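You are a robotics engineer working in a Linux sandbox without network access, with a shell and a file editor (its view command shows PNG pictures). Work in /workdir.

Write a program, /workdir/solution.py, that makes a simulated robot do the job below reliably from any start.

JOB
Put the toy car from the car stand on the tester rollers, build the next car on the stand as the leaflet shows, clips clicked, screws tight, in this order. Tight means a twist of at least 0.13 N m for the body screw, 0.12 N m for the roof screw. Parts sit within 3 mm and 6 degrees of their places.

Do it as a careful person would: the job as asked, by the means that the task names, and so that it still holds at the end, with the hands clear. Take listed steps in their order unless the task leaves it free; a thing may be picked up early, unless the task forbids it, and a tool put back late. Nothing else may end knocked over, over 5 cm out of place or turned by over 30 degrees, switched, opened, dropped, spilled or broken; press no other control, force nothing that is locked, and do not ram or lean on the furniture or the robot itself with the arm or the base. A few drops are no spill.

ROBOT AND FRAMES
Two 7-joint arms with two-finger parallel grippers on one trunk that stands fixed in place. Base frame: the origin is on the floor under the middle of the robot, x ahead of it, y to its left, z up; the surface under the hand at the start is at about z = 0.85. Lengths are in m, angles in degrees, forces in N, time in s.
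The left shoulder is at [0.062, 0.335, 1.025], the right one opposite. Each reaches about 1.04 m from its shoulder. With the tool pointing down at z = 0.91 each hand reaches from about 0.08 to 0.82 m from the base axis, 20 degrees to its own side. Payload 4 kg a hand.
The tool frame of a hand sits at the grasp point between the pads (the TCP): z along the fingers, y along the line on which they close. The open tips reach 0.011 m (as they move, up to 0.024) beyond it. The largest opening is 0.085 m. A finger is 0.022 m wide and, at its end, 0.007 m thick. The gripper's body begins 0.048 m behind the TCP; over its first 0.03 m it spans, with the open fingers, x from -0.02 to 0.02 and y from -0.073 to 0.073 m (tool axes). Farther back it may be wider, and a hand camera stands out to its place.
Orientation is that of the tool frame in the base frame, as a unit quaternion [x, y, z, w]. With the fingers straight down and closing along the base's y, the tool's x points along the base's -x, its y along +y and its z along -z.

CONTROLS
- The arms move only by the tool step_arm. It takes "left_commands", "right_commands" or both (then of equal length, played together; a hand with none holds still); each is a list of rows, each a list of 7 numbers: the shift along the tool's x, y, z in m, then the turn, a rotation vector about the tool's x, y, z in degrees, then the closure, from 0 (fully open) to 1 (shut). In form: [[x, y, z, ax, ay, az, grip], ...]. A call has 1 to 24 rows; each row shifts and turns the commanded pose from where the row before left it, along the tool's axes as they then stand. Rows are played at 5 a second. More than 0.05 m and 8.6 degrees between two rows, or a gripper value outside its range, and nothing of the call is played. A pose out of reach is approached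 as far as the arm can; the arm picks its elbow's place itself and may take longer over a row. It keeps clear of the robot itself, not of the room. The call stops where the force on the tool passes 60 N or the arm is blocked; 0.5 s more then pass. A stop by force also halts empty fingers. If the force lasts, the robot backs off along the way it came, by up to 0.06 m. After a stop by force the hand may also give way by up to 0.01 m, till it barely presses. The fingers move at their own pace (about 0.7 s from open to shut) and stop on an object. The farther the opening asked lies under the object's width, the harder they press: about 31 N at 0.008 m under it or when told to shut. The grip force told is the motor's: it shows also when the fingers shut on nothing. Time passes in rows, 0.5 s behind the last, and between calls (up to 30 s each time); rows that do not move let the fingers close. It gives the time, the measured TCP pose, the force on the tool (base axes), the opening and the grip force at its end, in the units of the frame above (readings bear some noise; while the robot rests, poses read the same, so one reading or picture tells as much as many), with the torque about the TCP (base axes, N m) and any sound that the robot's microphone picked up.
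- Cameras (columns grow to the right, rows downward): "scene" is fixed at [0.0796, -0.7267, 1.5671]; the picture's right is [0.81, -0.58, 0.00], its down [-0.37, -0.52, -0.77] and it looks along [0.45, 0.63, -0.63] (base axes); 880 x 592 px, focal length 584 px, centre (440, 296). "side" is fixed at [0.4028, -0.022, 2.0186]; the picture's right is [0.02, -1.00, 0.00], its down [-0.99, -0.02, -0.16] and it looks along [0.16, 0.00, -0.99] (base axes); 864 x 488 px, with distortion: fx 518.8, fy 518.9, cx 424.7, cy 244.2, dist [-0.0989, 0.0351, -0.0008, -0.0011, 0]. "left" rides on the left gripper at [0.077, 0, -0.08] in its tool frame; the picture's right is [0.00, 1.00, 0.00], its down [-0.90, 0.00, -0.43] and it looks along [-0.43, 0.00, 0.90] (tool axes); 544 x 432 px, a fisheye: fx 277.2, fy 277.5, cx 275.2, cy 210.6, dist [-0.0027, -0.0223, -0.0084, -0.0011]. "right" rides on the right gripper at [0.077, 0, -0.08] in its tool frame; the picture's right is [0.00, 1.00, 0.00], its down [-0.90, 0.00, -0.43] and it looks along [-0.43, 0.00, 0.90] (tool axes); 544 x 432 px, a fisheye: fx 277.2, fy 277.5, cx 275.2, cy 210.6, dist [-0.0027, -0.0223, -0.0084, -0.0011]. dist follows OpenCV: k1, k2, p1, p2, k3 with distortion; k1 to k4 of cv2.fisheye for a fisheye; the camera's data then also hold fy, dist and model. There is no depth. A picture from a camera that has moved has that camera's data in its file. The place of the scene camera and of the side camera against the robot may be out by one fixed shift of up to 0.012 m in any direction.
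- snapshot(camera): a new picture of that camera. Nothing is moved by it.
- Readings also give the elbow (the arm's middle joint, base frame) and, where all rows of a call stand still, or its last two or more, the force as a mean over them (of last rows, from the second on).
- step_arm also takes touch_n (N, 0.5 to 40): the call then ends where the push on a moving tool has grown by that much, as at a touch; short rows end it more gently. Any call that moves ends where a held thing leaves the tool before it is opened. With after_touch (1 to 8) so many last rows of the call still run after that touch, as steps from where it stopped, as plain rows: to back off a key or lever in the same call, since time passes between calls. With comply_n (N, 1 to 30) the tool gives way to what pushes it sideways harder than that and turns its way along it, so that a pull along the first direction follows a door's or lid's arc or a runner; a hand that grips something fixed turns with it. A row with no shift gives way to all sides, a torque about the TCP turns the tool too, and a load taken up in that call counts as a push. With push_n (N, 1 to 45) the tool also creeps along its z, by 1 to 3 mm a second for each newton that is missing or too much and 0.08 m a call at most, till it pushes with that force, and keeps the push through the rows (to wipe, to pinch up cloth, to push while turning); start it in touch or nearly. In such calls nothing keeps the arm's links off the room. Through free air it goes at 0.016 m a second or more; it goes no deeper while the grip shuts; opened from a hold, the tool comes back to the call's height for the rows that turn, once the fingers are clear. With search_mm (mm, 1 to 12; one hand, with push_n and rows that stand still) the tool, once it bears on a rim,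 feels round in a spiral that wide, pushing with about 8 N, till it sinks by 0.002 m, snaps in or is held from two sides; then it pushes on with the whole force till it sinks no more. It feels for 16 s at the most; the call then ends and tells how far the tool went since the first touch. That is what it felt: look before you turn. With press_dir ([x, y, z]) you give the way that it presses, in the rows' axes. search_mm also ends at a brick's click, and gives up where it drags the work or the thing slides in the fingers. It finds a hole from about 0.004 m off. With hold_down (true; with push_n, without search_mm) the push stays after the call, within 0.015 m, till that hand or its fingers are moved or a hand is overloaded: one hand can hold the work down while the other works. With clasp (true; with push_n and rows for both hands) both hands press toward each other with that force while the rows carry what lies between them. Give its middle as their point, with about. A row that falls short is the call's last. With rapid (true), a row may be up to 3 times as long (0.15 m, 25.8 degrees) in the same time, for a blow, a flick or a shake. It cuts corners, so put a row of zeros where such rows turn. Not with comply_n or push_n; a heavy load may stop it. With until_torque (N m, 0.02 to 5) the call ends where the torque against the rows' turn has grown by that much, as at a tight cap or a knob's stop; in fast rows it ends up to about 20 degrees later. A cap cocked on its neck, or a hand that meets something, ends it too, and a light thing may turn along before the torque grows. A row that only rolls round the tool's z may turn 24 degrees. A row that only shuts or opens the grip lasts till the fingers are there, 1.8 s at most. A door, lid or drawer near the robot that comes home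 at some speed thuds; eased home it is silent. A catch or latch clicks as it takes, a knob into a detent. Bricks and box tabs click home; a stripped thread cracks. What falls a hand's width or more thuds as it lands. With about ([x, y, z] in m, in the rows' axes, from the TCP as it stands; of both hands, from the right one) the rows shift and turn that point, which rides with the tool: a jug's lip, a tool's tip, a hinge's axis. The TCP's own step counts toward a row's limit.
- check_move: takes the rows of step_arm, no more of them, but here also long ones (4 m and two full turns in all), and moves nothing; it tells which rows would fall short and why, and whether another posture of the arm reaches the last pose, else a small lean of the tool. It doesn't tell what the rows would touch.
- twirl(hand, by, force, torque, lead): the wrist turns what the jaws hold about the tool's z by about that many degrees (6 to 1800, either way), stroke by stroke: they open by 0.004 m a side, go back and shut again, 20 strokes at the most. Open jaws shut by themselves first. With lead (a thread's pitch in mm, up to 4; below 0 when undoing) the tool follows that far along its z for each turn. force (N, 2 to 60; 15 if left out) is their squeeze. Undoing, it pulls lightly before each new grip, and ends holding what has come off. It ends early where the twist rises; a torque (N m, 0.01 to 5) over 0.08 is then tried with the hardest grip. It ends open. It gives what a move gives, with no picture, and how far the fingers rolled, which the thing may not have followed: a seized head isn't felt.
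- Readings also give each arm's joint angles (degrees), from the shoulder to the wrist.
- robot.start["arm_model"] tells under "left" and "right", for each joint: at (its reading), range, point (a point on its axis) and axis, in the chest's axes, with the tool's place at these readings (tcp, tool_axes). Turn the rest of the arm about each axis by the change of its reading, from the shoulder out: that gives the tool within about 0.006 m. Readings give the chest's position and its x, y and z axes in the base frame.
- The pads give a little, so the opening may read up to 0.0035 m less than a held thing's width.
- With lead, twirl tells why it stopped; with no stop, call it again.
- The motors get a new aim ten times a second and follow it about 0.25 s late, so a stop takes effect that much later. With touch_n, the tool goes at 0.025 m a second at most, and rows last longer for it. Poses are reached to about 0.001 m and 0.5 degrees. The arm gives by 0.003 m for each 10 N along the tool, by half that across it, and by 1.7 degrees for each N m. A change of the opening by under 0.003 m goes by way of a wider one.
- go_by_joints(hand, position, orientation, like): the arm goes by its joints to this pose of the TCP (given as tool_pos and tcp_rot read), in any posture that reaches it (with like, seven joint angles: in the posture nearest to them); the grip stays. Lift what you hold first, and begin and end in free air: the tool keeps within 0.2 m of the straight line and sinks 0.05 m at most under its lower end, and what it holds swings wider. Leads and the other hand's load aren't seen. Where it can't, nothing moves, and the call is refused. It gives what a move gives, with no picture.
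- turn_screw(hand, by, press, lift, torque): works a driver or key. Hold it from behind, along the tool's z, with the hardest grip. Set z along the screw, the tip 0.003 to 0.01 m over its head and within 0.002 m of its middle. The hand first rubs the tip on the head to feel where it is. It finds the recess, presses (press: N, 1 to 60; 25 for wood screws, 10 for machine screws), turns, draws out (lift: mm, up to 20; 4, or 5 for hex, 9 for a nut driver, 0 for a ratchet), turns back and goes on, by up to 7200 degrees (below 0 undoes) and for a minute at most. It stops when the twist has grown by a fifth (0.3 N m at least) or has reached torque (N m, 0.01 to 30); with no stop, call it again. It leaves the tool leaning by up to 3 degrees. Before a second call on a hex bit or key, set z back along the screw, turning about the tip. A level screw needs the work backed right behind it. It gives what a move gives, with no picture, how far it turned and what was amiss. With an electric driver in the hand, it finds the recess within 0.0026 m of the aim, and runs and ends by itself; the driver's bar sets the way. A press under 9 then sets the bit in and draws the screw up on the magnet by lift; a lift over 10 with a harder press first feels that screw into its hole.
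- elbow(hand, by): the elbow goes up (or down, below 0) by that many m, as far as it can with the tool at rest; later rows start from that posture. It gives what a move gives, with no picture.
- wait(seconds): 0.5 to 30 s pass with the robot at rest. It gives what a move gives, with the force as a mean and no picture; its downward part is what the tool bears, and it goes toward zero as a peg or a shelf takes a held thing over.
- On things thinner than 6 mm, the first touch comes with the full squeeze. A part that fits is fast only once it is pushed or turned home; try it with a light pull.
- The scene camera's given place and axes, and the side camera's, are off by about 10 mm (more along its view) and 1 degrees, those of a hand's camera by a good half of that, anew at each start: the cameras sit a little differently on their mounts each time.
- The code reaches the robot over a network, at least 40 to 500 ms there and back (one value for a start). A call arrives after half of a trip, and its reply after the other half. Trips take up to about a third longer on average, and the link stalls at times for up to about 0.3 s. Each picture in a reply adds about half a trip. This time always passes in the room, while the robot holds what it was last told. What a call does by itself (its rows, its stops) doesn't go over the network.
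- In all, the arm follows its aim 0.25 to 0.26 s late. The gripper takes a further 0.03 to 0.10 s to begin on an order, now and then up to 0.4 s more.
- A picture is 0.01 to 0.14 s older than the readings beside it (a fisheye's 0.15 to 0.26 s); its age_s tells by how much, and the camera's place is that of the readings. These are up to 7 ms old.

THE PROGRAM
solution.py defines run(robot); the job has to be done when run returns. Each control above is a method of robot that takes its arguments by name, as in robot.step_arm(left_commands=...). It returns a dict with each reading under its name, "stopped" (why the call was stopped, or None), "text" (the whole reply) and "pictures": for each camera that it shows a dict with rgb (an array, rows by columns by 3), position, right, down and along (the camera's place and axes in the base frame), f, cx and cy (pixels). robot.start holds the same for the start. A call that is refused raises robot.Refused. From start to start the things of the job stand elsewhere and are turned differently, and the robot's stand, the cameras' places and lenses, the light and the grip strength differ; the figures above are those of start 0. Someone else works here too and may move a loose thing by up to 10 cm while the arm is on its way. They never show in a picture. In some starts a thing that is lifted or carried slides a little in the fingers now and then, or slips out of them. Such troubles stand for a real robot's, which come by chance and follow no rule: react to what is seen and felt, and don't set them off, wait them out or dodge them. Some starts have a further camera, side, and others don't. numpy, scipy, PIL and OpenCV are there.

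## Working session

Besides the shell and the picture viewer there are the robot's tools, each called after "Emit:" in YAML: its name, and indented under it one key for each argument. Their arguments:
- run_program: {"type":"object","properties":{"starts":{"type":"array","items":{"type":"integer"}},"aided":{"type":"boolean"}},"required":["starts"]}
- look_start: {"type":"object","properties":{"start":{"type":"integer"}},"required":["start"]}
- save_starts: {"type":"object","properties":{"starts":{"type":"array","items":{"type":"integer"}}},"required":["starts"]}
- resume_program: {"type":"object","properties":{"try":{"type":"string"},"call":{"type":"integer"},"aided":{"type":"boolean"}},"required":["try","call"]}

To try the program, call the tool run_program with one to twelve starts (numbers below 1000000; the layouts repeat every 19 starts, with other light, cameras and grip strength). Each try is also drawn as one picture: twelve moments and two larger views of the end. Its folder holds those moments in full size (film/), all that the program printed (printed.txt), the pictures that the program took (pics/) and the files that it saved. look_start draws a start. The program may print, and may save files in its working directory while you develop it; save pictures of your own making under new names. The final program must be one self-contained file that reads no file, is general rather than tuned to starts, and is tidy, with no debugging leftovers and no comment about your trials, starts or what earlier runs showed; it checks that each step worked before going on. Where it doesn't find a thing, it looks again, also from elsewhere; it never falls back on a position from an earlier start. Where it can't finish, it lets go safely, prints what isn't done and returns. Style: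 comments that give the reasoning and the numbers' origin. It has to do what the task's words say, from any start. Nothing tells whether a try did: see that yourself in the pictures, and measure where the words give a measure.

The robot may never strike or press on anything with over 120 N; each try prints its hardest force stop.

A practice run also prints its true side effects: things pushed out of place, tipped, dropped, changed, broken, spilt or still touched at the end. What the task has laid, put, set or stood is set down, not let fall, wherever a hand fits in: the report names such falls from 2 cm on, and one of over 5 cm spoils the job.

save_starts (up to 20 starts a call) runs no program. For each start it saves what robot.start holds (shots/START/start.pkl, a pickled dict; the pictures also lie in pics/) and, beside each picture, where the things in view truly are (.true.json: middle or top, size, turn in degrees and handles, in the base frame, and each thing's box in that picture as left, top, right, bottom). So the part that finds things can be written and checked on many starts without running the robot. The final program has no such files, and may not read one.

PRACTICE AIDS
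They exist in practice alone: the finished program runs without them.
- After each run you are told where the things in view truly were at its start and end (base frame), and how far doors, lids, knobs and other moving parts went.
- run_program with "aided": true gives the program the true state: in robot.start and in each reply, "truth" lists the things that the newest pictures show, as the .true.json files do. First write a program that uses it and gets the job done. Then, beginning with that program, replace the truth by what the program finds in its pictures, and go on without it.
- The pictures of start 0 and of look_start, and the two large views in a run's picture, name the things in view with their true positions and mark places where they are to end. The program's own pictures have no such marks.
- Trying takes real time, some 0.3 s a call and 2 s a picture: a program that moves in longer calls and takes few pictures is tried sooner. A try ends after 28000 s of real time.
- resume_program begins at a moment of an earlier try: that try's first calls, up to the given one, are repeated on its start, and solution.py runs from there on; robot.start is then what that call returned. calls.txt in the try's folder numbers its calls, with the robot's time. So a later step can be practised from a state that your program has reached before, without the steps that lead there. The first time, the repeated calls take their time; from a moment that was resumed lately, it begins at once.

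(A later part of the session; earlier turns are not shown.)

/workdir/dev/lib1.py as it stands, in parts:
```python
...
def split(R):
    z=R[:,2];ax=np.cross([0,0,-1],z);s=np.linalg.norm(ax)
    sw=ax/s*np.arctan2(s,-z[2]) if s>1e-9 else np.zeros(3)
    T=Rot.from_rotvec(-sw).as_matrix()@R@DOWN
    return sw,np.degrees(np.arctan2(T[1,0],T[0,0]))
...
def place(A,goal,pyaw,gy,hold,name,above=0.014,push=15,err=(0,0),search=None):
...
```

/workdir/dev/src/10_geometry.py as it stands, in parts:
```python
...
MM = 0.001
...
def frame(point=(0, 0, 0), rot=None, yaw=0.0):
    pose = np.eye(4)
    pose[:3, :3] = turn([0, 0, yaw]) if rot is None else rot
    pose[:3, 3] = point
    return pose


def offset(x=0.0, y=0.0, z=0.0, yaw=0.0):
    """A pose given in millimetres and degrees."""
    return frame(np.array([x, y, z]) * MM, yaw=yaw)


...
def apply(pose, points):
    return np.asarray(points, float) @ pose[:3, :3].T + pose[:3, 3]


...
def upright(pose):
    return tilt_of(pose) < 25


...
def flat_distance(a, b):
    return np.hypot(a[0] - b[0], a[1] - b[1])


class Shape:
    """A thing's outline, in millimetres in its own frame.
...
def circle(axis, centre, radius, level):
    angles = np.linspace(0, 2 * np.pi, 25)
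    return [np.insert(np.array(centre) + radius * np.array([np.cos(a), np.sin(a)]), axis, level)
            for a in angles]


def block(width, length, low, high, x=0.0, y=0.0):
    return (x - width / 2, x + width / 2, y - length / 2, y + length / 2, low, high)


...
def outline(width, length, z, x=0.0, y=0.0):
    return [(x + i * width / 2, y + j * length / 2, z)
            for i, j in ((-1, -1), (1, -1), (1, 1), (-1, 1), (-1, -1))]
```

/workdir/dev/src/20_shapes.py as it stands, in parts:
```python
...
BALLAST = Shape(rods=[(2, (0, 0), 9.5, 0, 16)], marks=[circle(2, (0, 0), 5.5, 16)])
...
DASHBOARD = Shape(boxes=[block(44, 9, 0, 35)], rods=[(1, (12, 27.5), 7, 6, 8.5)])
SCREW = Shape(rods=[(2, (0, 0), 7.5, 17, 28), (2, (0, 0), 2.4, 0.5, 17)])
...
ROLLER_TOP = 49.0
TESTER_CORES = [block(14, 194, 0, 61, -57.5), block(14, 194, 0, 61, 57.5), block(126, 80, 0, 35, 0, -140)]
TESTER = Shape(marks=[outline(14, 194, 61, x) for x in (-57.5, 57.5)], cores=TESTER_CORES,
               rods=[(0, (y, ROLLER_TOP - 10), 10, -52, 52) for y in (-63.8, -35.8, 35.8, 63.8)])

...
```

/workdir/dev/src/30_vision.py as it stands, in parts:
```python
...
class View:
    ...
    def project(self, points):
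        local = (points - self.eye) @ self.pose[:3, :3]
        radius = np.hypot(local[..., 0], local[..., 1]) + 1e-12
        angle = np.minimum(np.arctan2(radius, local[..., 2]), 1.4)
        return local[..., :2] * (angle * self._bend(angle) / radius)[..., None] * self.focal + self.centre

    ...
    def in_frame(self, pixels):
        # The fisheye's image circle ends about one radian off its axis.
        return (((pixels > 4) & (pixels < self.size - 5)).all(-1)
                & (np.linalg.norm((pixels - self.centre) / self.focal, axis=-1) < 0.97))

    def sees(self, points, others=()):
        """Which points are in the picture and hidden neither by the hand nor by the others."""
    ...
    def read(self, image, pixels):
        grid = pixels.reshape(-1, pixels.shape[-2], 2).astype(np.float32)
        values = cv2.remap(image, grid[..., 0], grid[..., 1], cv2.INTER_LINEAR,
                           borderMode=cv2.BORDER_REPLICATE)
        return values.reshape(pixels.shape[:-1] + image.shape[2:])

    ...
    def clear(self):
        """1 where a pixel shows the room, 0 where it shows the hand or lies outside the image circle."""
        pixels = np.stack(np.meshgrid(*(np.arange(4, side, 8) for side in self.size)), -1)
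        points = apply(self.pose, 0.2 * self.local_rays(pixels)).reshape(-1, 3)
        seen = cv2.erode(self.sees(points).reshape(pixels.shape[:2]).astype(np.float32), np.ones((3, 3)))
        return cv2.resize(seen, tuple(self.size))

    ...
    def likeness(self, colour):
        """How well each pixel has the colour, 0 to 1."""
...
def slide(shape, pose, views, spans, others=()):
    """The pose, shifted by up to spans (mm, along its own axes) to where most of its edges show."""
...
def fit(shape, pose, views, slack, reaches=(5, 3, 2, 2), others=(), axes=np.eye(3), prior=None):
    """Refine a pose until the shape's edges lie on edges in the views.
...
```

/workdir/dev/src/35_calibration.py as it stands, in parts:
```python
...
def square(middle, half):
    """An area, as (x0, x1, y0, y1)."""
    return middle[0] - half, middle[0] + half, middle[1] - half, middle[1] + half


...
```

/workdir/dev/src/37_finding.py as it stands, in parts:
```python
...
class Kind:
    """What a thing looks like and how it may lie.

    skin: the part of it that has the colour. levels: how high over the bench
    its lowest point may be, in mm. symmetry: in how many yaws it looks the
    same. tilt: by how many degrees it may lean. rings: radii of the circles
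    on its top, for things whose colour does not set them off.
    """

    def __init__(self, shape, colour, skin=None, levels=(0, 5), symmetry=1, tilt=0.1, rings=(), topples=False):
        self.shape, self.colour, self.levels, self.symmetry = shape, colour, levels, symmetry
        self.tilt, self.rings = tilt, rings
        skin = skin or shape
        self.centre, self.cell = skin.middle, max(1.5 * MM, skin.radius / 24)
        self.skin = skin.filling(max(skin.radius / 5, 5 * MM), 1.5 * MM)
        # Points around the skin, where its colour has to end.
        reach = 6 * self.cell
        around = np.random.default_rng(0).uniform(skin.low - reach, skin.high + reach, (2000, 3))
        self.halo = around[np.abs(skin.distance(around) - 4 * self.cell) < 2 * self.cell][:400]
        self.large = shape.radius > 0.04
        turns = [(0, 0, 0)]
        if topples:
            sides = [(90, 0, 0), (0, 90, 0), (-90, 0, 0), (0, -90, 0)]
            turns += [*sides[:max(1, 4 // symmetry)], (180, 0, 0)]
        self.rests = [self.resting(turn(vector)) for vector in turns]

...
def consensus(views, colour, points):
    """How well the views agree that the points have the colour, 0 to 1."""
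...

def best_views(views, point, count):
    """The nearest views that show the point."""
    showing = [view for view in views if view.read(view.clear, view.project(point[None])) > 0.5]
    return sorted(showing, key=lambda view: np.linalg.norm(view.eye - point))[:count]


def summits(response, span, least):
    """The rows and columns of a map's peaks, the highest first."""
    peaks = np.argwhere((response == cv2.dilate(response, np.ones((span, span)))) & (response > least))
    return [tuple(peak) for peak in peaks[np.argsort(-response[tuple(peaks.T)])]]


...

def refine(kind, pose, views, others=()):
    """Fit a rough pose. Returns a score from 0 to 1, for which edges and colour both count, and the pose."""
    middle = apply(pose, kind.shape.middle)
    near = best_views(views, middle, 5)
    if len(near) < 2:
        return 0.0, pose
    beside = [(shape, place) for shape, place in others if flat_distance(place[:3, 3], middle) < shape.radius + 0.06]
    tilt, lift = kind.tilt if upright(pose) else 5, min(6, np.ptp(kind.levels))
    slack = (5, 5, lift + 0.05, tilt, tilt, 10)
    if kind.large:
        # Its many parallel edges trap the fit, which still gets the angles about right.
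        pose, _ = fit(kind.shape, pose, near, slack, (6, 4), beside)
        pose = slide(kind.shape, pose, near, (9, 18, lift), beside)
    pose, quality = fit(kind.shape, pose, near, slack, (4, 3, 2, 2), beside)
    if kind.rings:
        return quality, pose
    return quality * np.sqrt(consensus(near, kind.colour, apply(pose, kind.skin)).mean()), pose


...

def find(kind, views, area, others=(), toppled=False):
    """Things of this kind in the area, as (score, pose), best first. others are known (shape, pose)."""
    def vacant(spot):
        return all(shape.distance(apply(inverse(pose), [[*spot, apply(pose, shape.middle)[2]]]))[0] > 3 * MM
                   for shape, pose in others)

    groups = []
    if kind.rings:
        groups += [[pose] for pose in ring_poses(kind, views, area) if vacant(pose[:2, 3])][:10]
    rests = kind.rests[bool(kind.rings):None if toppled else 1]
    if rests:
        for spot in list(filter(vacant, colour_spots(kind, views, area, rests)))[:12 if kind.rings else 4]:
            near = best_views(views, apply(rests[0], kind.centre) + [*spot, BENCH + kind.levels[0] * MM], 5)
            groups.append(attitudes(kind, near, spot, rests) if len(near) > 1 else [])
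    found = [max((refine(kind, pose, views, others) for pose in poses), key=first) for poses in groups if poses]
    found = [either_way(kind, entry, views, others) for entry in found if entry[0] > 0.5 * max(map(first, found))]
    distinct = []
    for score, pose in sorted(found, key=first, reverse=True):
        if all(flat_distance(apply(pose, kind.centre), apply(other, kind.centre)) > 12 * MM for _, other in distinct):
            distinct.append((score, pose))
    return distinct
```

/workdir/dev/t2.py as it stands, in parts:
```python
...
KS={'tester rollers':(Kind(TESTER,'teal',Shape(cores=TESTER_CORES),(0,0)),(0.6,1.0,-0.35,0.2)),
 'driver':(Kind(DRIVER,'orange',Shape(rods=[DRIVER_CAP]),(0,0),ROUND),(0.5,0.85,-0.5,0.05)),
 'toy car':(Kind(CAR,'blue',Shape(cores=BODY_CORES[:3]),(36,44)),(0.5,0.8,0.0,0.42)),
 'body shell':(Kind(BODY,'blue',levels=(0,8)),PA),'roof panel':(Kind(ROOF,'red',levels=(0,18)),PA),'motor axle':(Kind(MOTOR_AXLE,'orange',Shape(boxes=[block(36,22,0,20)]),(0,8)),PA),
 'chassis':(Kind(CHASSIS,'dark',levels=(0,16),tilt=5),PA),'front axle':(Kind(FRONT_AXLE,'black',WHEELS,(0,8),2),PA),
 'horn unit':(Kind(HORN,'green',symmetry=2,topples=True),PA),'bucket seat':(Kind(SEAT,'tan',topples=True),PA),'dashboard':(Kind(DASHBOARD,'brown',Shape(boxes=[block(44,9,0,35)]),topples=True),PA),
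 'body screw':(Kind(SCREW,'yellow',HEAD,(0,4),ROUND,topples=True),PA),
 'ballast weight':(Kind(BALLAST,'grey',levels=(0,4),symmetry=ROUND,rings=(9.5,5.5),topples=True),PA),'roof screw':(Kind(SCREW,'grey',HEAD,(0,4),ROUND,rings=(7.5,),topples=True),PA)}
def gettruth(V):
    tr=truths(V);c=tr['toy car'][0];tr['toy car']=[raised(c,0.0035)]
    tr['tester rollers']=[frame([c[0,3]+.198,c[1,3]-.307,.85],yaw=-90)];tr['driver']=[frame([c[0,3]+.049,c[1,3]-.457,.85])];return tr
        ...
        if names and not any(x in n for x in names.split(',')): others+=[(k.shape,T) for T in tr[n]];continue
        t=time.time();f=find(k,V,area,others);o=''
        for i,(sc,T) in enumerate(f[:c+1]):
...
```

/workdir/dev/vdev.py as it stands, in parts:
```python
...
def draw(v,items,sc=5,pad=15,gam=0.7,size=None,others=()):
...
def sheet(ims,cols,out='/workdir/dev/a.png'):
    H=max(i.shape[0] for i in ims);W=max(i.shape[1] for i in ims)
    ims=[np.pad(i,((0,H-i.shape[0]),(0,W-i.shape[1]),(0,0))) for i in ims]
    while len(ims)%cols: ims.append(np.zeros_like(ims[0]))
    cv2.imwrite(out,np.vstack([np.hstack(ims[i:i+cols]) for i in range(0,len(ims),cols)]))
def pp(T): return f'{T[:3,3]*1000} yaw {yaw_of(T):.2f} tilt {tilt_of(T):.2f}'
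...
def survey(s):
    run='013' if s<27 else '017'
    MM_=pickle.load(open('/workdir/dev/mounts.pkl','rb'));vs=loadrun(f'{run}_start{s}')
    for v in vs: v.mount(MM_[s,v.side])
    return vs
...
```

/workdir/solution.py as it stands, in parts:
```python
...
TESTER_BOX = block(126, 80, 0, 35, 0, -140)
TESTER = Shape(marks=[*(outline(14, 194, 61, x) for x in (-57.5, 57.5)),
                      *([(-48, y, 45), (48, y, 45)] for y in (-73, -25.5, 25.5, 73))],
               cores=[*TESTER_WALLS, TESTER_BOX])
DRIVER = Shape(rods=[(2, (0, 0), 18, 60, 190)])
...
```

View /workdir/dev/a.png

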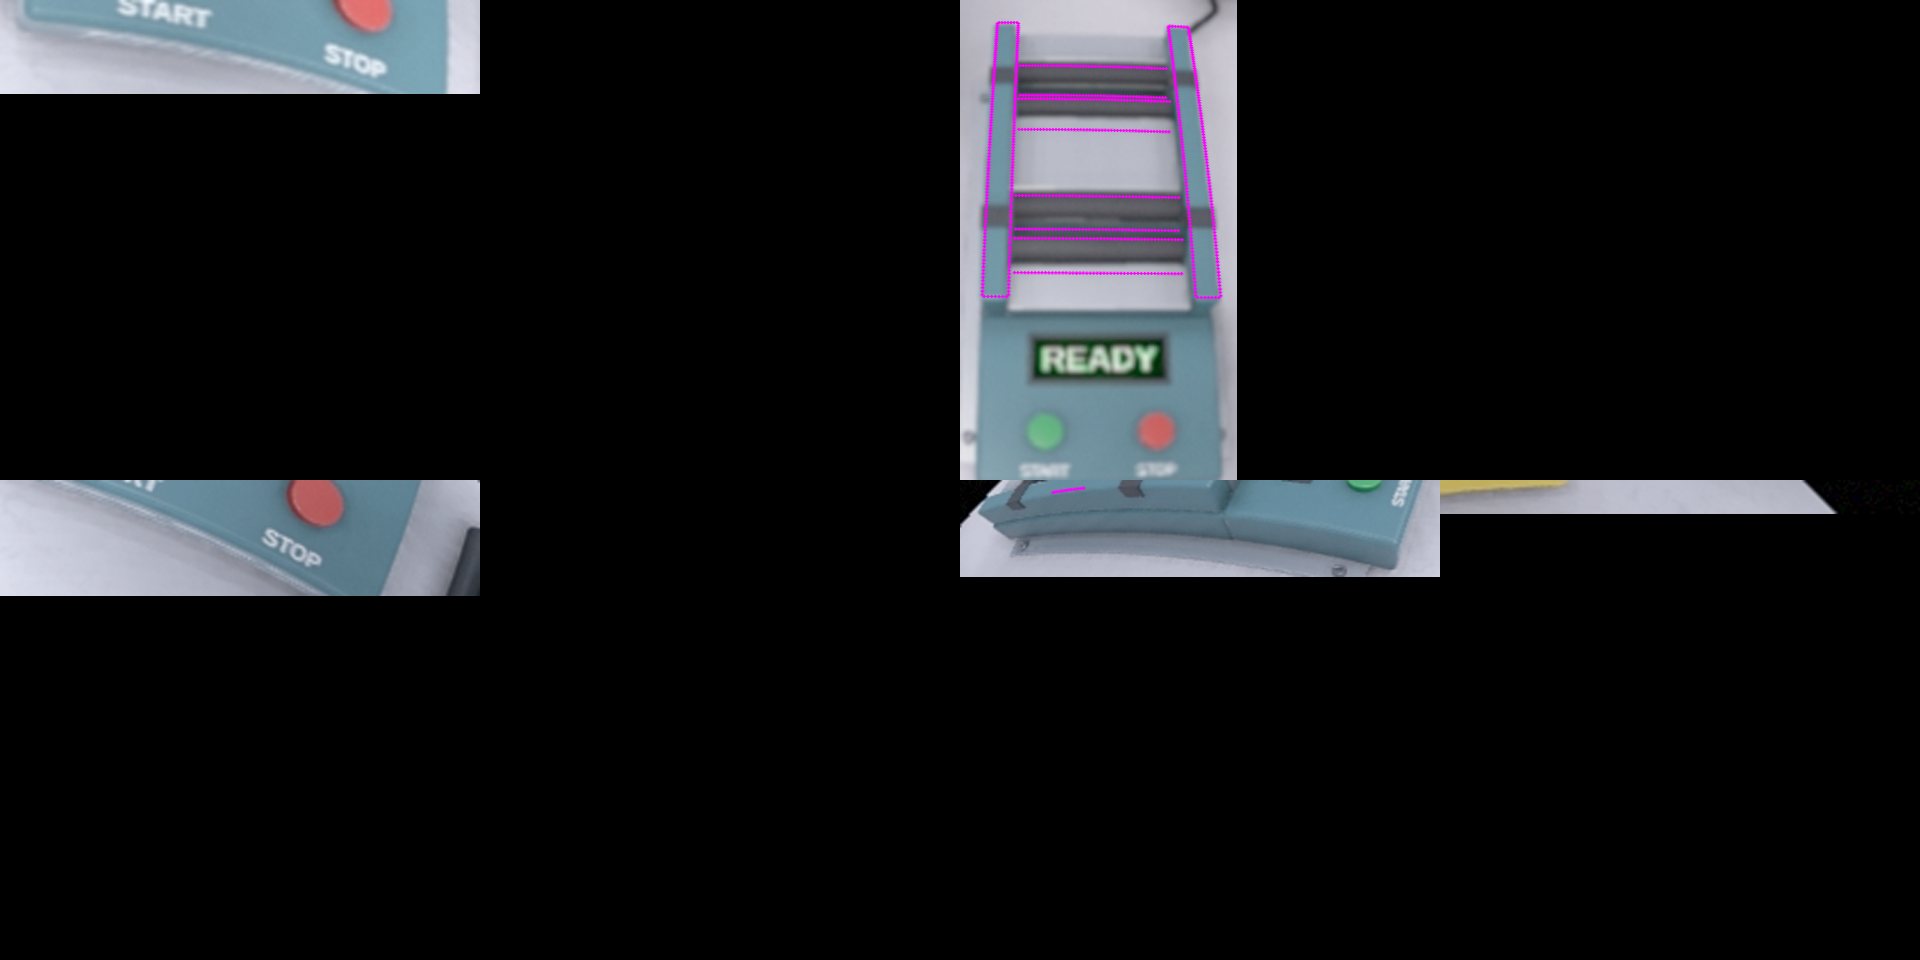

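```bash
cd /workdir; python3 - <<'E'
p='dev/src/30_vision.py';s=open(p).read()
s=s.replace('''        seen = cv2.erode(self.sees(points).reshape(pixels.shape[:2]).astype(np.float32), np.ones((3, 3)))
        return cv2.resize(seen, tuple(self.size))''','''        seen = self.sees(points).reshape(pixels.shape[:2]).astype(np.float32)
        return cv2.resize(cv2.erode(seen, np.ones((3, 3)), borderValue=0), tuple(self.size))''')
s=s.replace("(((pixels > 4) & (pixels < self.size - 5))","(((pixels > 3) & (pixels < self.size - 3))")
open(p,'w').write(s)
p='dev/src/20_shapes.py';s=open(p).read()
s=s.replace('''TESTER = Shape(marks=[outline(14, 194, 61, x) for x in (-57.5, 57.5)], cores=TESTER_CORES,
               rods=[(0, (y, ROLLER_TOP - 10), 10, -52, 52) for y in (-63.8, -35.8, 35.8, 63.8)])''','''TESTER = Shape(marks=[*(outline(14, 194, 61, x) for x in (-57.5, 57.5)),
                      *([(-48, y, 46.5), (48, y, 46.5)] for y in (-73, -25.5, 25.5, 73))],
               cores=TESTER_CORES)''')
open(p,'w').write(s)
E
export OMP_NUM_THREADS=1 OPENBLAS_NUM_THREADS=1; unset N; (python3 dev/t2.py 27 28 29 30 31 32 19 20 21 > /tmp/a.txt 2>&1 & python3 dev/t2.py 33 34 35 36 37 22 23 24 25 26 > /tmp/b.txt 2>&1; wait); cat > dev/sum2.py <<'E'
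import re,sys,numpy as np
R={}
for l in open('/tmp/a.txt').read().splitlines()+open('/tmp/b.txt').read().splitlines():
    n=l[:15].strip();m=re.match(r'(\d+) +([\d.]+)s(.*)',l[16:])
    if not m: print(l);continue
    s=int(m[1]);parts=m[3].split('|')[1:];c=2 if n in('bucket seat','body screw') else 1
    if n in('tester rollers','driver') and s<27: continue
    r=R.setdefault(n,dict(sc=[],e=[],false=[0],bad=[],t=[]));r['t'].append(float(m[2]))
    if len(parts)<c: r['bad'].append(f'{s}:none')
    for i,p in enumerate(parts):
        sc=float(p.split()[0]);e=re.search(r'^ \S+ \[(.*)\] y(\S+)',p)
        if i>=c: r['false'].append(sc);continue
        if e:
            v=[*map(float,e[1].split()),float(e[2])]
            if abs(v[3])<8 and np.hypot(v[0],v[1])<6: r['sc'].append(sc);r['e'].append(v);continue
        r['bad'].append(f'{s}:{p}')
np.set_printoptions(precision=1,suppress=True)
for n,r in R.items():
    e=np.array(r['e']);print(f"{n:15s} t{np.mean(r['t']):.1f} score {min(r['sc']):.2f}/{np.median(r['sc']):.2f} false {max(r['false']):.2f} mean{np.median(e,0)} sd{e.std(0)} max{np.abs(e-np.median(e,0)).max(0)}",r['bad'])
E
python3 dev/sum2.py
```

```text
tester rollers  t2.5 score 0.47/0.52 false 0.00 mean[0.3 1.1 0.  0. ] sd[0.6 0.4 0.1 0. ] max[1.1 0.7 0.2 0. ] []
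driver          t0.5 score 0.25/0.32 false 0.00 mean[-1.6  0.   0.   0. ] sd[1.4 1.3 0.  0. ] max[2.7 1.9 0.  0. ] ['34:none', '36:none']
toy car         t0.9 score 0.39/0.51 false 0.17 mean[ 0.1 -0.8  0.1  0. ] sd[0.3 0.5 0.4 0.3] max[0.8 1.1 0.9 1. ] ['20: 0.18 @[785 205 880]', '21: 0.24 @[592 220 889] ', '22: 0.16 @[783 183 892] ', '25:none']
body shell      t0.6 score 0.49/0.59 false 0.29 mean[-0.1 -0.5  0.3  0. ] sd[0.2 0.2 0.3 0. ] max[0.3 0.5 0.6 0. ] []
roof panel      t1.2 score 0.72/0.78 false 0.00 mean[-0.1  0.2 -0.6  0. ] sd[0.2 0.4 0.4 0. ] max[0.3 1.  0.8 0. ] []
motor axle      t1.8 score 0.53/0.59 false 0.00 mean[-0.1 -0.1  0.2  0. ] sd[0.2 0.1 0.4 0.5] max[0.3 0.3 0.8 1. ] []
chassis         t5.8 score 0.45/0.52 false 0.29 mean[-0.1 -0.5 -0.4  0. ] sd[0.4 0.4 3.6 0.2] max[ 1.2  1.1 12.7  1. ] []
front axle      t1.9 score 0.50/0.56 false 0.33 mean[0. 0. 0. 0.] sd[0.2 0.2 0.4 0.5] max[0.5 0.5 0.8 1. ] []
horn unit       t0.9 score 0.60/0.70 false 0.50 mean[ 0.   0.  -0.1  1. ] sd[0.3 0.4 0.6 0.7] max[0.6 0.9 2.1 2. ] []
bucket seat     t1.3 score 0.36/0.57 false 0.00 mean[-0.1  0.1 -1.   0. ] sd[0.4 0.6 0.4 2.3] max[0.9 2.2 1.5 7. ] ['20: 0.47 [-0.2  1.   0.5] y92']
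dashboard       t1.1 score 0.55/0.65 false 0.00 mean[ 0.1 -1.9 -0.3  0. ] sd[0.4 0.5 0.6 0.3] max[1.  1.  1.5 1. ] ['32: 0.51 [ 0.3 -2.6 -1. ] y180', '19: 0.59 [-0.  -2.2  0.1] y-179', '21: 0.63 [-0.6 -1.6 -0.8] y-180', '35: 0.56 [-0.3 -2.6 -1.1] y-180']
body screw      t0.8 score 0.72/0.77 false 0.00 mean[ 0.  -0.1 -0.8  0. ] sd[0.3 0.2 0.3 0. ] max[0.7 0.6 0.7 0. ] ['27:none']
ballast weight  t1.0 score 0.70/0.80 false 0.80 mean[ 0.  -0.1  0.   0. ] sd[0.4 0.3 0.5 0. ] max[1.6 0.8 1.3 0. ] ['29: 0.85 @[615 336 853] ']
roof screw      t1.1 score 0.61/0.76 false 0.68 mean[ 0.  0. -1.  0.] sd[0.3 0.3 0.2 0. ] max[0.7 0.6 0.5 0. ] []
```

```bash
cd /workdir; grep -hE "^(ballast|roof screw)" /tmp/a.txt /tmp/b.txt | grep -E "\| 0\.[5-9].*\| 0\.[5-9]" | cut -c1-90 | head -20; cat > dev/t4.py <<'E'
exec(open('/workdir/dev/t2.py').read().split("if __name__")[0])
ims=[]
for s in(32,19,21):
    V=survey(s);T=gettruth(V)['dashboard'][0]@offset(0,-2)
    ims+=[draw(v,[(Shape(marks=[circle(1,(12,27.5),7,8.5)],cores=[block(44,9,0,35)]),T)],size=230,pad=8,gam=0.7) for v in best_views(V,apply(T,DASHBOARD.middle),5)]
V=survey(29);T=frame([.615,.336,.853]);ims+=[draw(v,[(BALLAST,T)],size=230,pad=18,gam=0.7) for v in best_views(V,apply(T,BALLAST.middle),5)]
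V=survey(27);T=frame([.540,.183,.853]);ims+=[draw(v,[(Shape(cores=[block(20,20,0,20)]),T)],size=230,pad=14,gam=0.7) for v in best_views(V,apply(T,BALLAST.middle),5)]
sheet(ims,8)
E
python3 dev/t4.py
```

```text
ballast weight  27  1.1s  | 0.77 [ 1.6 -0.9  1.3] y0 | 0.51 
roof screw      27  1.1s  | 0.74 [-0.2  0.  -1. ] y0 | 0.68 
ballast weight  28  1.1s  | 0.71 [-0.2 -0.6 -0.6] y0 | 0.54 
roof screw      28  1.0s  | 0.85 [-0.1  0.2 -1.3] y0 | 0.50 @[ 630 -320  845] | 0.47 
ballast weight  29  1.2s  | 0.85 @[615 336 853] | 0.80 [-0.2  0.1 -0.2] y0
roof screw      29  1.2s  | 0.75 [ 0.   0.2 -0.9] y0 | 0.54 
ballast weight  30  1.1s  | 0.79 [-0.2  0.   0.2] y0 | 0.52 
roof screw      30  1.2s  | 0.63 [-0.7 -0.5 -0.8] y0 | 0.55 
ballast weight  31  1.2s  | 0.83 [-0.   0.6 -0.1] y0 | 0.61 
roof screw      31  1.2s  | 0.62 [-0.1  0.5 -1. ] y0 | 0.52 @[ 638 -419  851] | 0.52 
ballast weight  32  1.0s  | 0.74 [-0.2 -0.2 -1.1] y0 | 0.54 
ballast weight  19  0.6s  | 0.71 [0.  0.2 0.1] y0 | 0.51 
roof screw      19  0.7s  | 0.82 [-0.2 -0.2 -1.3] y0 | 0.58 
ballast weight  20  1.0s  | 0.83 [0.3 0.2 0.3] y0 | 0.59 
roof screw      20  1.1s  | 0.87 [ 0.3 -0.1 -0.7] y0 | 0.57 
ballast weight  21  1.0s  | 0.80 [ 0.9 -0.4 -0.4] y0 | 0.55 
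roof screw      21  0.8s  | 0.79 [ 0.   0.2 -1. ] y0 | 0.58 
ballast weight  33  1.2s  | 0.87 [-0.1 -0.2  0.1] y0 | 0.60 
roof screw      33  1.3s  | 0.73 [ 0.  -0.1 -0.5] y0 | 0.56 
ballast weight  34  1.1s  | 0.75 [ 0.4 -0.  -0.3] y0 | 0.57 
```

View /workdir/dev/a.png

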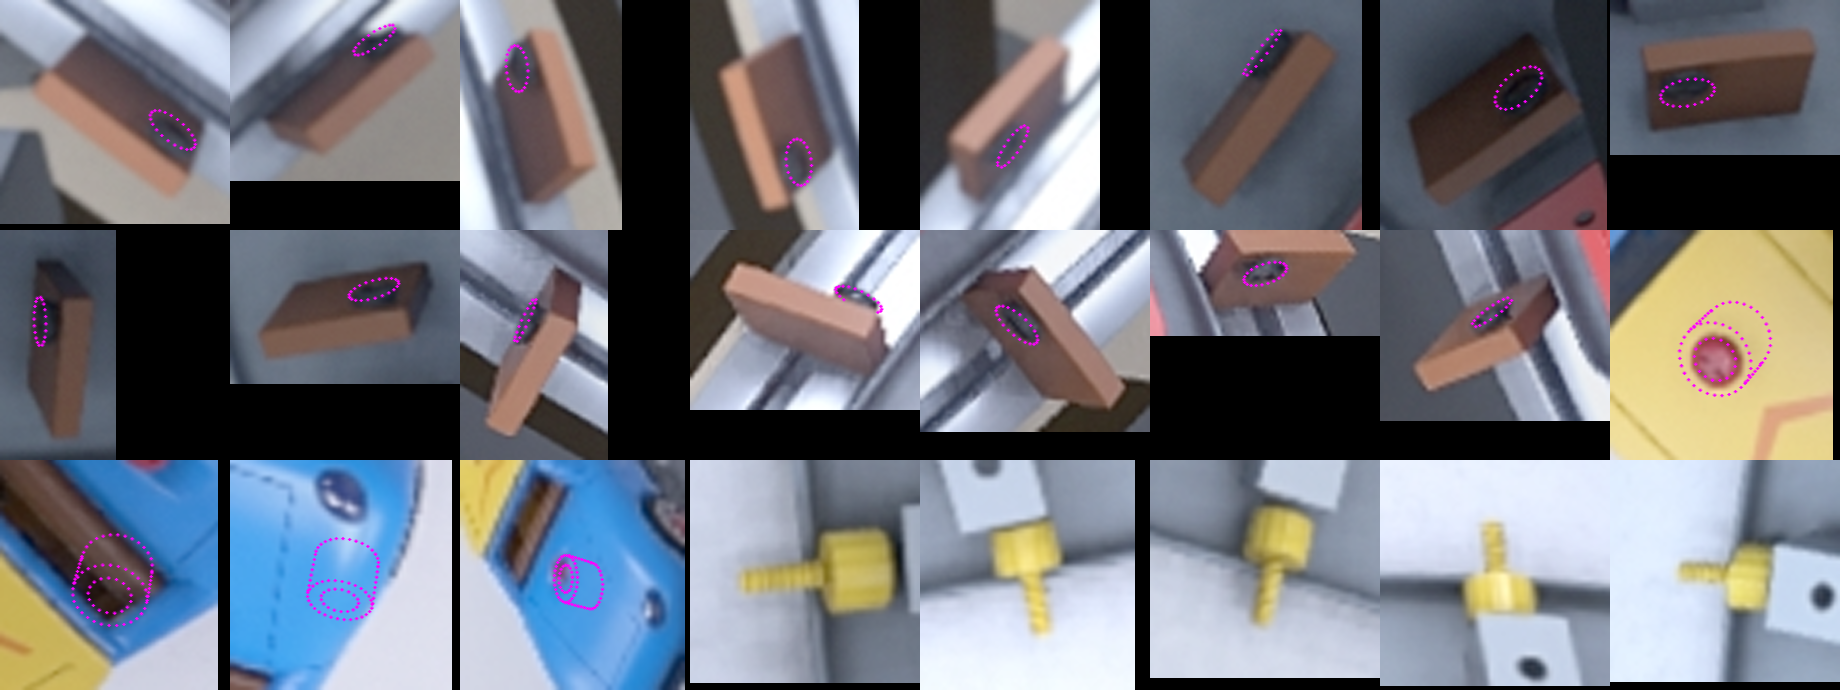

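```bash
cd /workdir; python3 - <<'E'
p='dev/src/37_finding.py';s=open(p).read()
s=s.replace('''    on its top, for things whose colour does not set them off.
    """''','''    on its top, for things whose colour does not set them off. accent: a colour
    and a line of points, in mm, that have it.
    """''')
s=s.replace("tilt=0.1, rings=(), topples=False):","tilt=0.1, rings=(),\n                 accent=None, topples=False):").replace("self.tilt, self.rings = tilt, rings","self.tilt, self.rings, self.accent = tilt, rings, accent")
a=s.index("def best_views");b=s.index("def summits")
s=s[:a]+'''def best_views(views, point, count, others=()):
    """The nearest views that show the point."""
    showing = [view for view in views if view.sees(point, others)[0]]
    return sorted(showing, key=lambda view: np.linalg.norm(view.eye - point))[:count]


'''+s[b:]
a=s.index("def refine");b=s.index("def find(")
s=s[:a]+'''def colour_match(kind, pose, views, others):
    """How well the colours at a pose suit the kind, 0 to 1."""
    match = 1.0 if kind.rings else np.sqrt(consensus(views, kind.colour, apply(pose, kind.skin)).mean())
    if kind.accent:
        colour, points = kind.accent[0], apply(pose, np.array(kind.accent[1]) * MM)
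        votes = [view.read(view.likeness(colour), view.project(points))[view.sees(points, [(kind.shape, pose), *others])]
                 for view in views]
        match *= 0.5 + 0.5 * np.concatenate([*votes, [0.5] * 5]).mean()
    return match


def refine(kind, pose, views, others=()):
    """Fit a rough pose. Returns a score from 0 to 1, for which edges and colour both count, and the pose."""
    middle = apply(pose, kind.shape.middle)
    beside = [(shape, place) for shape, place in others if flat_distance(place[:3, 3], middle) < shape.radius + 0.08]
    near = best_views(views, middle, 5, beside)
    if len(near) < 2:
        return 0.0, pose
    tilt, lift = kind.tilt if upright(pose) else 8, min(6, np.ptp(kind.levels))
    slack = (5, 5, lift + 0.05, tilt, tilt, 10)
    if kind.large:
        # Its many parallel edges trap the fit, which still gets the angles about right.
        pose, _ = fit(kind.shape, pose, near, slack, (6, 4), beside)
        pose = slide(kind.shape, pose, near, (9, 18, lift), beside)
    pose, quality = fit(kind.shape, pose, near, slack, (4, 3, 2, 2), beside)
    return quality * colour_match(kind, pose, near, beside), pose


def either_way(kind, best, views, others):
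    """Most things look much alike from both ends, a square one from all sides: try the others too."""
    width, length, _ = kind.shape.high - kind.shape.low
    yaws = () if kind.symmetry > 1 else (90, 180, 270) if abs(width - length) < 4 * MM else (180,)
    turned = [best[1] @ frame(kind.centre, yaw=yaw) @ frame(-kind.centre) for yaw in yaws]
    return max([best, *(refine(kind, pose, views, others) for pose in turned)], key=first)


'''+s[b:]
open(p,'w').write(s)
p='dev/src/30_vision.py';s=open(p).read()
s=s.replace('''           "grey":''','''           "white": ((-360, 360), (0, 0.12), (0.75, 2)),
           "grey":''')
open(p,'w').write(s)
p='dev/t2.py';s=open(p).read()
s=s.replace("Shape(boxes=[block(44,9,0,35)]),topples","Shape(boxes=[block(44,9,0,35)]),accent=('dark',circle(1,(12,27.5),3,8.6)[::4]),topples").replace("rings=(9.5,5.5),","rings=(9.5,5.5),accent=('dark',circle(2,(0,0),2,16.1)[::4]),").replace("rings=(7.5,),","rings=(7.5,),accent=('white',circle(2,(0,0),4,28.1)[::4]),")
s=s.replace("f=find(k,V,area,others)","f=find(k,V,area,others,bool(os.environ.get('TOP')))")
open(p,'w').write(s)
E
export OMP_NUM_THREADS=1 OPENBLAS_NUM_THREADS=1; export N=seat,dash,ballast,screw,horn; (python3 dev/t2.py 27 28 29 30 31 32 19 20 21 > /tmp/a.txt 2>&1 & python3 dev/t2.py 33 34 35 36 37 22 23 24 25 26 > /tmp/b.txt 2>&1; wait); python3 dev/sum2.py; export TOP=1;  (python3 dev/t2.py 27 28 29 30 31  > /tmp/a.txt 2>&1 & python3 dev/t2.py 33 34 35 36 37 > /tmp/b.txt 2>&1; wait); python3 dev/sum2.py; grep -h " t[0-9]" /tmp/a.txt /tmp/b.txt | cut -c1-130
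```

```text
horn unit       t1.9 score 0.60/0.73 false 0.50 mean[ 0.   0.  -0.1  1. ] sd[0.3 0.4 0.6 0.7] max[0.6 0.9 2.1 2. ] []
bucket seat     t1.6 score 0.48/0.57 false 0.00 mean[-0.1  0.2 -1.   0. ] sd[0.4 0.4 0.4 1.9] max[0.9 1.5 1.  6. ] ['19: 0.39 [ 0.8 -0.1 -1.3] y91']
dashboard       t1.1 score 0.30/0.52 false 0.00 mean[ 0.  -2.  -0.1  0. ] sd[0.4 0.5 2.1 0.5] max[1.1 0.9 8.1 1. ] ['32: 0.38 [ 0.3 -2.6 -1. ] y180', '24: 0.54 [-0.  -1.5 -1.6] y-180']
body screw      t0.8 score 0.72/0.78 false 0.00 mean[ 0.  -0.1 -0.8  0. ] sd[0.3 0.2 0.3 0. ] max[0.7 0.6 0.7 0. ] ['27:none']
ballast weight  t1.2 score 0.45/0.75 false 0.46 mean[0. 0. 0. 0.] sd[0.4 0.3 0.5 0. ] max[1.5 0.9 1.3 0. ] []
roof screw      t1.3 score 0.59/0.73 false 0.38 mean[ 0.  0. -1.  0.] sd[0.3 0.3 0.3 0. ] max[0.7 0.6 0.7 0. ] []
horn unit       t3.3 score 0.74/0.74 false 0.49 mean[-0.1 -0.4  0.   0. ] sd[0. 0. 0. 0.] max[0. 0. 0. 0.] ['27: 0.74 [-0.  -0.  15.9] y32 t179 ', '28: 0.64 [-0.3 -0.3 14.5] y-74 t178 ', '30: 0.74 [-0.6 -0.7 14.2] y-57 t178 ', '31: 0.74 [-0.1 -0.2 15.6] y-54 t179 ', '33: 0.76 [ 0.3 -0.3 16.2] y-60 t179 ', '34: 0.70 [ 0.3  0.  15.8] y76 t179 ', '35: 0.64 [ 0.1  0.1 15.9] y44 t179 ', '36: 0.62 [-0.6  0.6 15.8] y57 t177 ', '37: 0.75 [-0.1  0.  15.6] y86 t179 ']
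bucket seat     t3.0 score 0.48/0.57 false 0.33 mean[-0.2  0.1 -0.9  0.5] sd[0.4 0.3 0.3 2. ] max[0.8 0.6 0.8 4.5] []
dashboard       t2.2 score 0.46/0.52 false 0.00 mean[ 0.1 -2.5 -0.5  0. ] sd[0.5 0.6 0.5 0.5] max[1.  1.3 0.9 1. ] ['29: 0.50 @[ 334 -286  884]', '34: 0.59 @[ 337 -211  887]', '36: 0.58 @[ 349 -197  889]', '37: 0.47 @[ 284 -325  886]']
body screw      t1.5 score 0.74/0.78 false 0.00 mean[ 0.  -0.1 -0.8  0. ] sd[0.3 0.2 0.2 0. ] max[0.7 0.6 0.3 0. ] ['27: 0.43 [15.  -0.1 12.8] y0 t99']
ballast weight  t5.2 score 0.45/0.76 false 0.48 mean[-0.1 -0.2 -0.2  0. ] sd[0.5 0.4 0.5 0. ] max[1.6 0.8 1.5 0. ] []
roof screw      t5.1 score 0.59/0.72 false 0.42 mean[ 0.   0.  -1.1  0. ] sd[0.3 0.3 0.3 0. ] max[0.7 0.5 0.6 0. ] []
horn unit       27  3.6s  | 0.74 [-0.  -0.  15.9] y32 t179 | 0.46 
body screw      27  1.5s  | 0.80 [-0.2 -0.4 -0.7] y0 | 0.43 [15.  -0.1 12.8] y0 t99
horn unit       28  3.4s  | 0.64 [-0.3 -0.3 14.5] y-74 t178 | 0.46 
horn unit       30  3.6s  | 0.74 [-0.6 -0.7 14.2] y-57 t178 | 0.49 
horn unit       31  3.0s  | 0.74 [-0.1 -0.2 15.6] y-54 t179 | 0.49 
horn unit       33  3.2s  | 0.76 [ 0.3 -0.3 16.2] y-60 t179 | 0.49 
horn unit       34  3.2s  | 0.70 [ 0.3  0.  15.8] y76 t179 | 0.44 
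horn unit       35  3.5s  | 0.64 [ 0.1  0.1 15.9] y44 t179 | 0.45 
horn unit       36  3.4s  | 0.62 [-0.6  0.6 15.8] y57 t177 | 0.42 
horn unit       37  3.3s  | 0.75 [-0.1  0.  15.6] y86 t179 | 0.46 
```

```bash
cd /workdir; cat > dev/t4.py <<'E'
exec(open('/workdir/dev/t2.py').read().split("if __name__")[0])
ims=[];k=KS['dashboard'][0]
for s in(32,24,19,21,35):
    V=survey(s);T=gettruth(V)['dashboard'][0]@offset(0,-2)
    for P in (T,T@frame(yaw=180)):
        sc,P=refine(k,P,V);near=best_views(V,apply(P,DASHBOARD.middle),5);pts=apply(P,np.array(k.accent[1])*MM)
        print(s,round(sc,2),round(colour_match(k,P,near,[]),2),[ (np.round(v.read(v.hsv,v.project(pts)).mean(0),2).tolist()) for v in near if v.sees(pts,[(DASHBOARD,P)]).any()])
V=survey(27);k=KS['body screw'][0];f=find(k,V,square((.54,.18),.05),[],True);print([(s,pp(T),apply(T,SCREW.middle)) for s,T in f]);T=f[0][1]
ims+=[draw(v,[(SCREW,T)],size=300,pad=14,gam=0.7) for v in best_views(V,apply(T,BALLAST.middle),5)]
sheet(ims,5)
E
python3 dev/t4.py | sed 's/0000[0-9]*//g; s/9999[0-9]*//g' | cut -c1-330
```

```text
32 0.47 0.77 [[132.27999877929688, 0.11, 0.15], [213.3800048828125, 0.15, 0.21], [108.9800033569336, 0.12, 0.18], [19.26, 0.14, 0.18], [247.8699951171875, 0.11, 0.20]]
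32 0.39 0.6 []
24 0.5 0.65 []
24 0.54 0.82 [[6.61, 0.31, 0.23], [223.1699981689453, 0.09, 0.37], [4.96, 0.27, 0.25], [218.3800048828125, 0.12, 0.3], [-0.61, 0.25, 0.25]]
19 0.54 0.81 [[212.7100067138672, 0.20, 0.34], [68.0, 0.25, 0.09], [78.08999633789062, 0.15, 0.18], [144.02000427246094, 0.14, 0.17], [144.2100067138672, 0.15, 0.2]]
19 0.45 0.65 []
21 0.58 0.81 [[227.17999267578125, 0.14, 0.28], [108.95, 0.17, 0.17], [16.98, 0.15, 0.25], [23.31, 0.15, 0.25]]
21 0.4 0.56 [[17.47, 0.31, 0.43]]
35 0.51 0.77 [[-1.96, 0.17, 0.15], [214.85000610351562, 0.07, 0.41], [46.97, 0.12, 0.2], [206.74000549316406, 0.07, 0.21], [78.66000366210938, 0.14, 0.23]]
35 0.42 0.63 []
[(np.float64(0.4109751084336818), '[534.55 197.68 864.5 ] yaw 13.58 tilt 94.13', array([0.54, 0.18, 0.86]))]
```

View /workdir/dev/a.png

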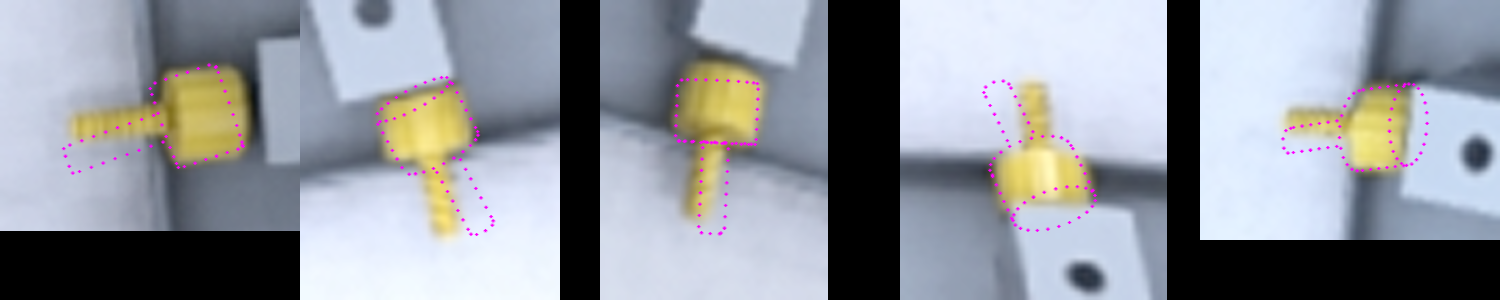

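```bash
cd /workdir; grep -E "^==|chassis \[|ERR|TRUE chassis|FIT|inhand|^body|^roof|heard" runs/012_start10/log.txt runs/016_start10/log.txt -h | sed -E 's/F \[/F[/; s/ +/ /g' | cut -c1-170 | head -90
```

```text
FIT chassis [638.2 291. 888. ] y-34.6 t0.0 0.58 calls to 116
== motor axle
FIT motor axle [488.9 -75.1 869.3] y0.1 t0.0 0.56 calls to 126
chassis [637.7 290.7 888.1] y-34.7 t0.0 0.52 inhand shift [-0.9 -0. 0.1] 0.56
#139 l {'touch_n': 8} [664.4 330.4 930.2] y55.7 [ 0. -0.3] F[-0.3, 0.3, 0.9] Tz 0.01 w 35.9 37.5 heard: snap TOUCH
 ERR [-0.4 0.7 -0.6]
 ERR [-0. 0.5 -0.6]
 TRUE chassis [0.638, 0.291, 0.902] -34.0 0 [0.887, 0.916]
== front axle
FIT front axle [489.1 -9.9 869.3] y0.4 t0.0 0.57 calls to 153
chassis [637.6 291. 888. ] y-34.5 t0.0 0.66 inhand shift [-0.5 -0. -0.1] 0.6
#167 l {'touch_n': 8} [610.1 251. 924.6] y55.7 [ 0.1 -0.1] F[-1.7, 0.5, 6.9] Tz -0.01 w 29.9 37.7 heard: snap
 ERR [ 0.3 0.1 -0.6]
 ERR [ 0.7 0.2 -0.7]
 TRUE chassis [0.637, 0.291, 0.902] -34.0 0 [0.887, 0.916]
== horn
FIT horn [393.9 -43.1 854.3] y-51.7 t0.0 0.66 calls to 181
chassis [636.1 291.2 887.9] y-34.5 t0.0 0.56 inhand shift [-1.1 -0. -0. ] 0.7
#197 l {'touch_n': 8} [635.9 292.1 922. ] y55.7 [-0.2 -0.4] F[-0.9, 0.8, 7.4] Tz 0.0 w 30.3 37.8 heard: snap
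 ERR [-0.5 -0.7 -0.3]
 ERR [-0.6 -0.5 -0.3]
 TRUE chassis [0.636, 0.292, 0.902] -34.0 0 [0.887, 0.916]
== ballast
FIT ballast [ 409.9 -119. 854.5] y0.1 t0.0 0.85 calls to 211
chassis [635.3 291.3 888. ] y-34.3 t0.0 0.66 inhand shift [-0.7 0.1 -0. ] 0.73
 ERR [ 0.1 -0.2 -0.6]
 ERR [ 0.2 -0.2 -0.6]
 TRUE chassis [0.636, 0.292, 0.902] -35.0 0 [0.887, 0.916]
== seat
FIT seat [318.8 -87. 849.4] y-61.3 t0.0 0.51 calls to 240
chassis [635.5 291.9 888.2] y-34.5 t0.0 0.53 inhand shift [-2. 0. -0.] 0.45
#254 l {'touch_n': 8} [661.3 307.8 938.4] y145.1 [-0.3 -0.1] F[-0.2, -0.3, 3.5] Tz 0.02 w 5.1 35.3 heard: snap
 ERR [ 0.5 1.2 -1.7]
 ERR [ 0.7 1.5 -1.8]
 TRUE chassis [0.636, 0.293, 0.902] -34.0 0 [0.887, 0.916]
== seat
FIT seat [ 324.4 -179.5 849.5] y-26.2 t0.0 0.59 calls to 265
chassis [636.3 292.4 888.2] y-34.0 t0.0 0.55 inhand shift [-1.1 0. -0. ] 0.58
 ERR [1. 0.6 6.5]
#284 l {'touch_n': 8} [641.4 322.8 938.2] y146.0 [ 0.2 -0.1] F[-1.7, -0.1, 4.9] Tz -0.02 w 4.8 34.9 heard: snap
 ERR [ 0.6 1.3 -1.2]
 ERR [ 1. 1.7 -1.3]
 TRUE chassis [0.637, 0.293, 0.902] -35.0 0 [0.887, 0.916]
== dash
chassis [636.5 293. 888.2] y-34.3 t0.0 0.58 inhand shift [-0.6 -0. 0. ] 0.7
#302 l {'touch_n': 8} [630.6 283. 932.8] y56.1 [ 0.2 -0.1] F[-1.7, 0.3, 5.0] Tz 0.01 w 43.8 37.6 heard: snap
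 ERR [ 0.2 -0.1 -0.9]
 ERR [ 0.3 -0.1 -0.8]
 TRUE chassis [0.638, 0.293, 0.902] -35.0 0 [0.887, 0.916]
chassis [637.3 292.5 888. ] y-34.5 t0.0 0.5799014394575578
== body
inhand [0.6 3.1 0.1] y-0.1 t3.5 0.7050882061901783
 ERR [-0.9 0.1 0.2] y-0.2 t0.2
 ERR [-0.9 0.3 0.1] y-0.1 t0.3
 ERR [-0.7 2.3 -0.2] y-0.2 t1.0
 ERR [-0.6 2.9 -0.5] y-0.3 t1.5
body [638.1 292.4 891.3] y-35.0 t0.1 0.5547455571619136
== rear screw
FIT screw [493.5 277.8 848.8] y0.2 t0.0 0.51 calls to 355
 ERR [-0.6 0.1 -2.1]
body [638.3 292.7 891.2] y-34.9 t0.3 0.5342856544636946
== front screw
FIT screw [523. 53.9 853.7] y-0.5 t0.0 0.8 calls to 387
 ERR [ 0.3 -0.4 3.7]
body [638.7 292. 891.2] y-36.6 t0.4 0.5289336115062989
== roof
#483 r {'touch_n': 4} [646. 301.5 956.8] y-127.3 [ 36.7 -26.4] F[-0.4, -0.4, 0.2] Tz -0.02 w 56.5 37.4 heard: snap TOUCH
 ERR [-0.4 -0.3 0.2] y-0.1 t0.5
 ERR [-0.1 0.4 -0. ] y-0.0 t0.9
 ERR [-0.2 0.4 -0.1] y0.2 t1.0
roof [649.8 306.9 938.5] y-36.9 t0.5 0.7941512952807875 [-0.2 18.4 47.3] y-0.3 t0.8
== roof screw
FIT screw [328. 119.1 849.7] y0.4 t0.0 0.68 calls to 503
 ERR [-0.1 0.1 4. ]
```

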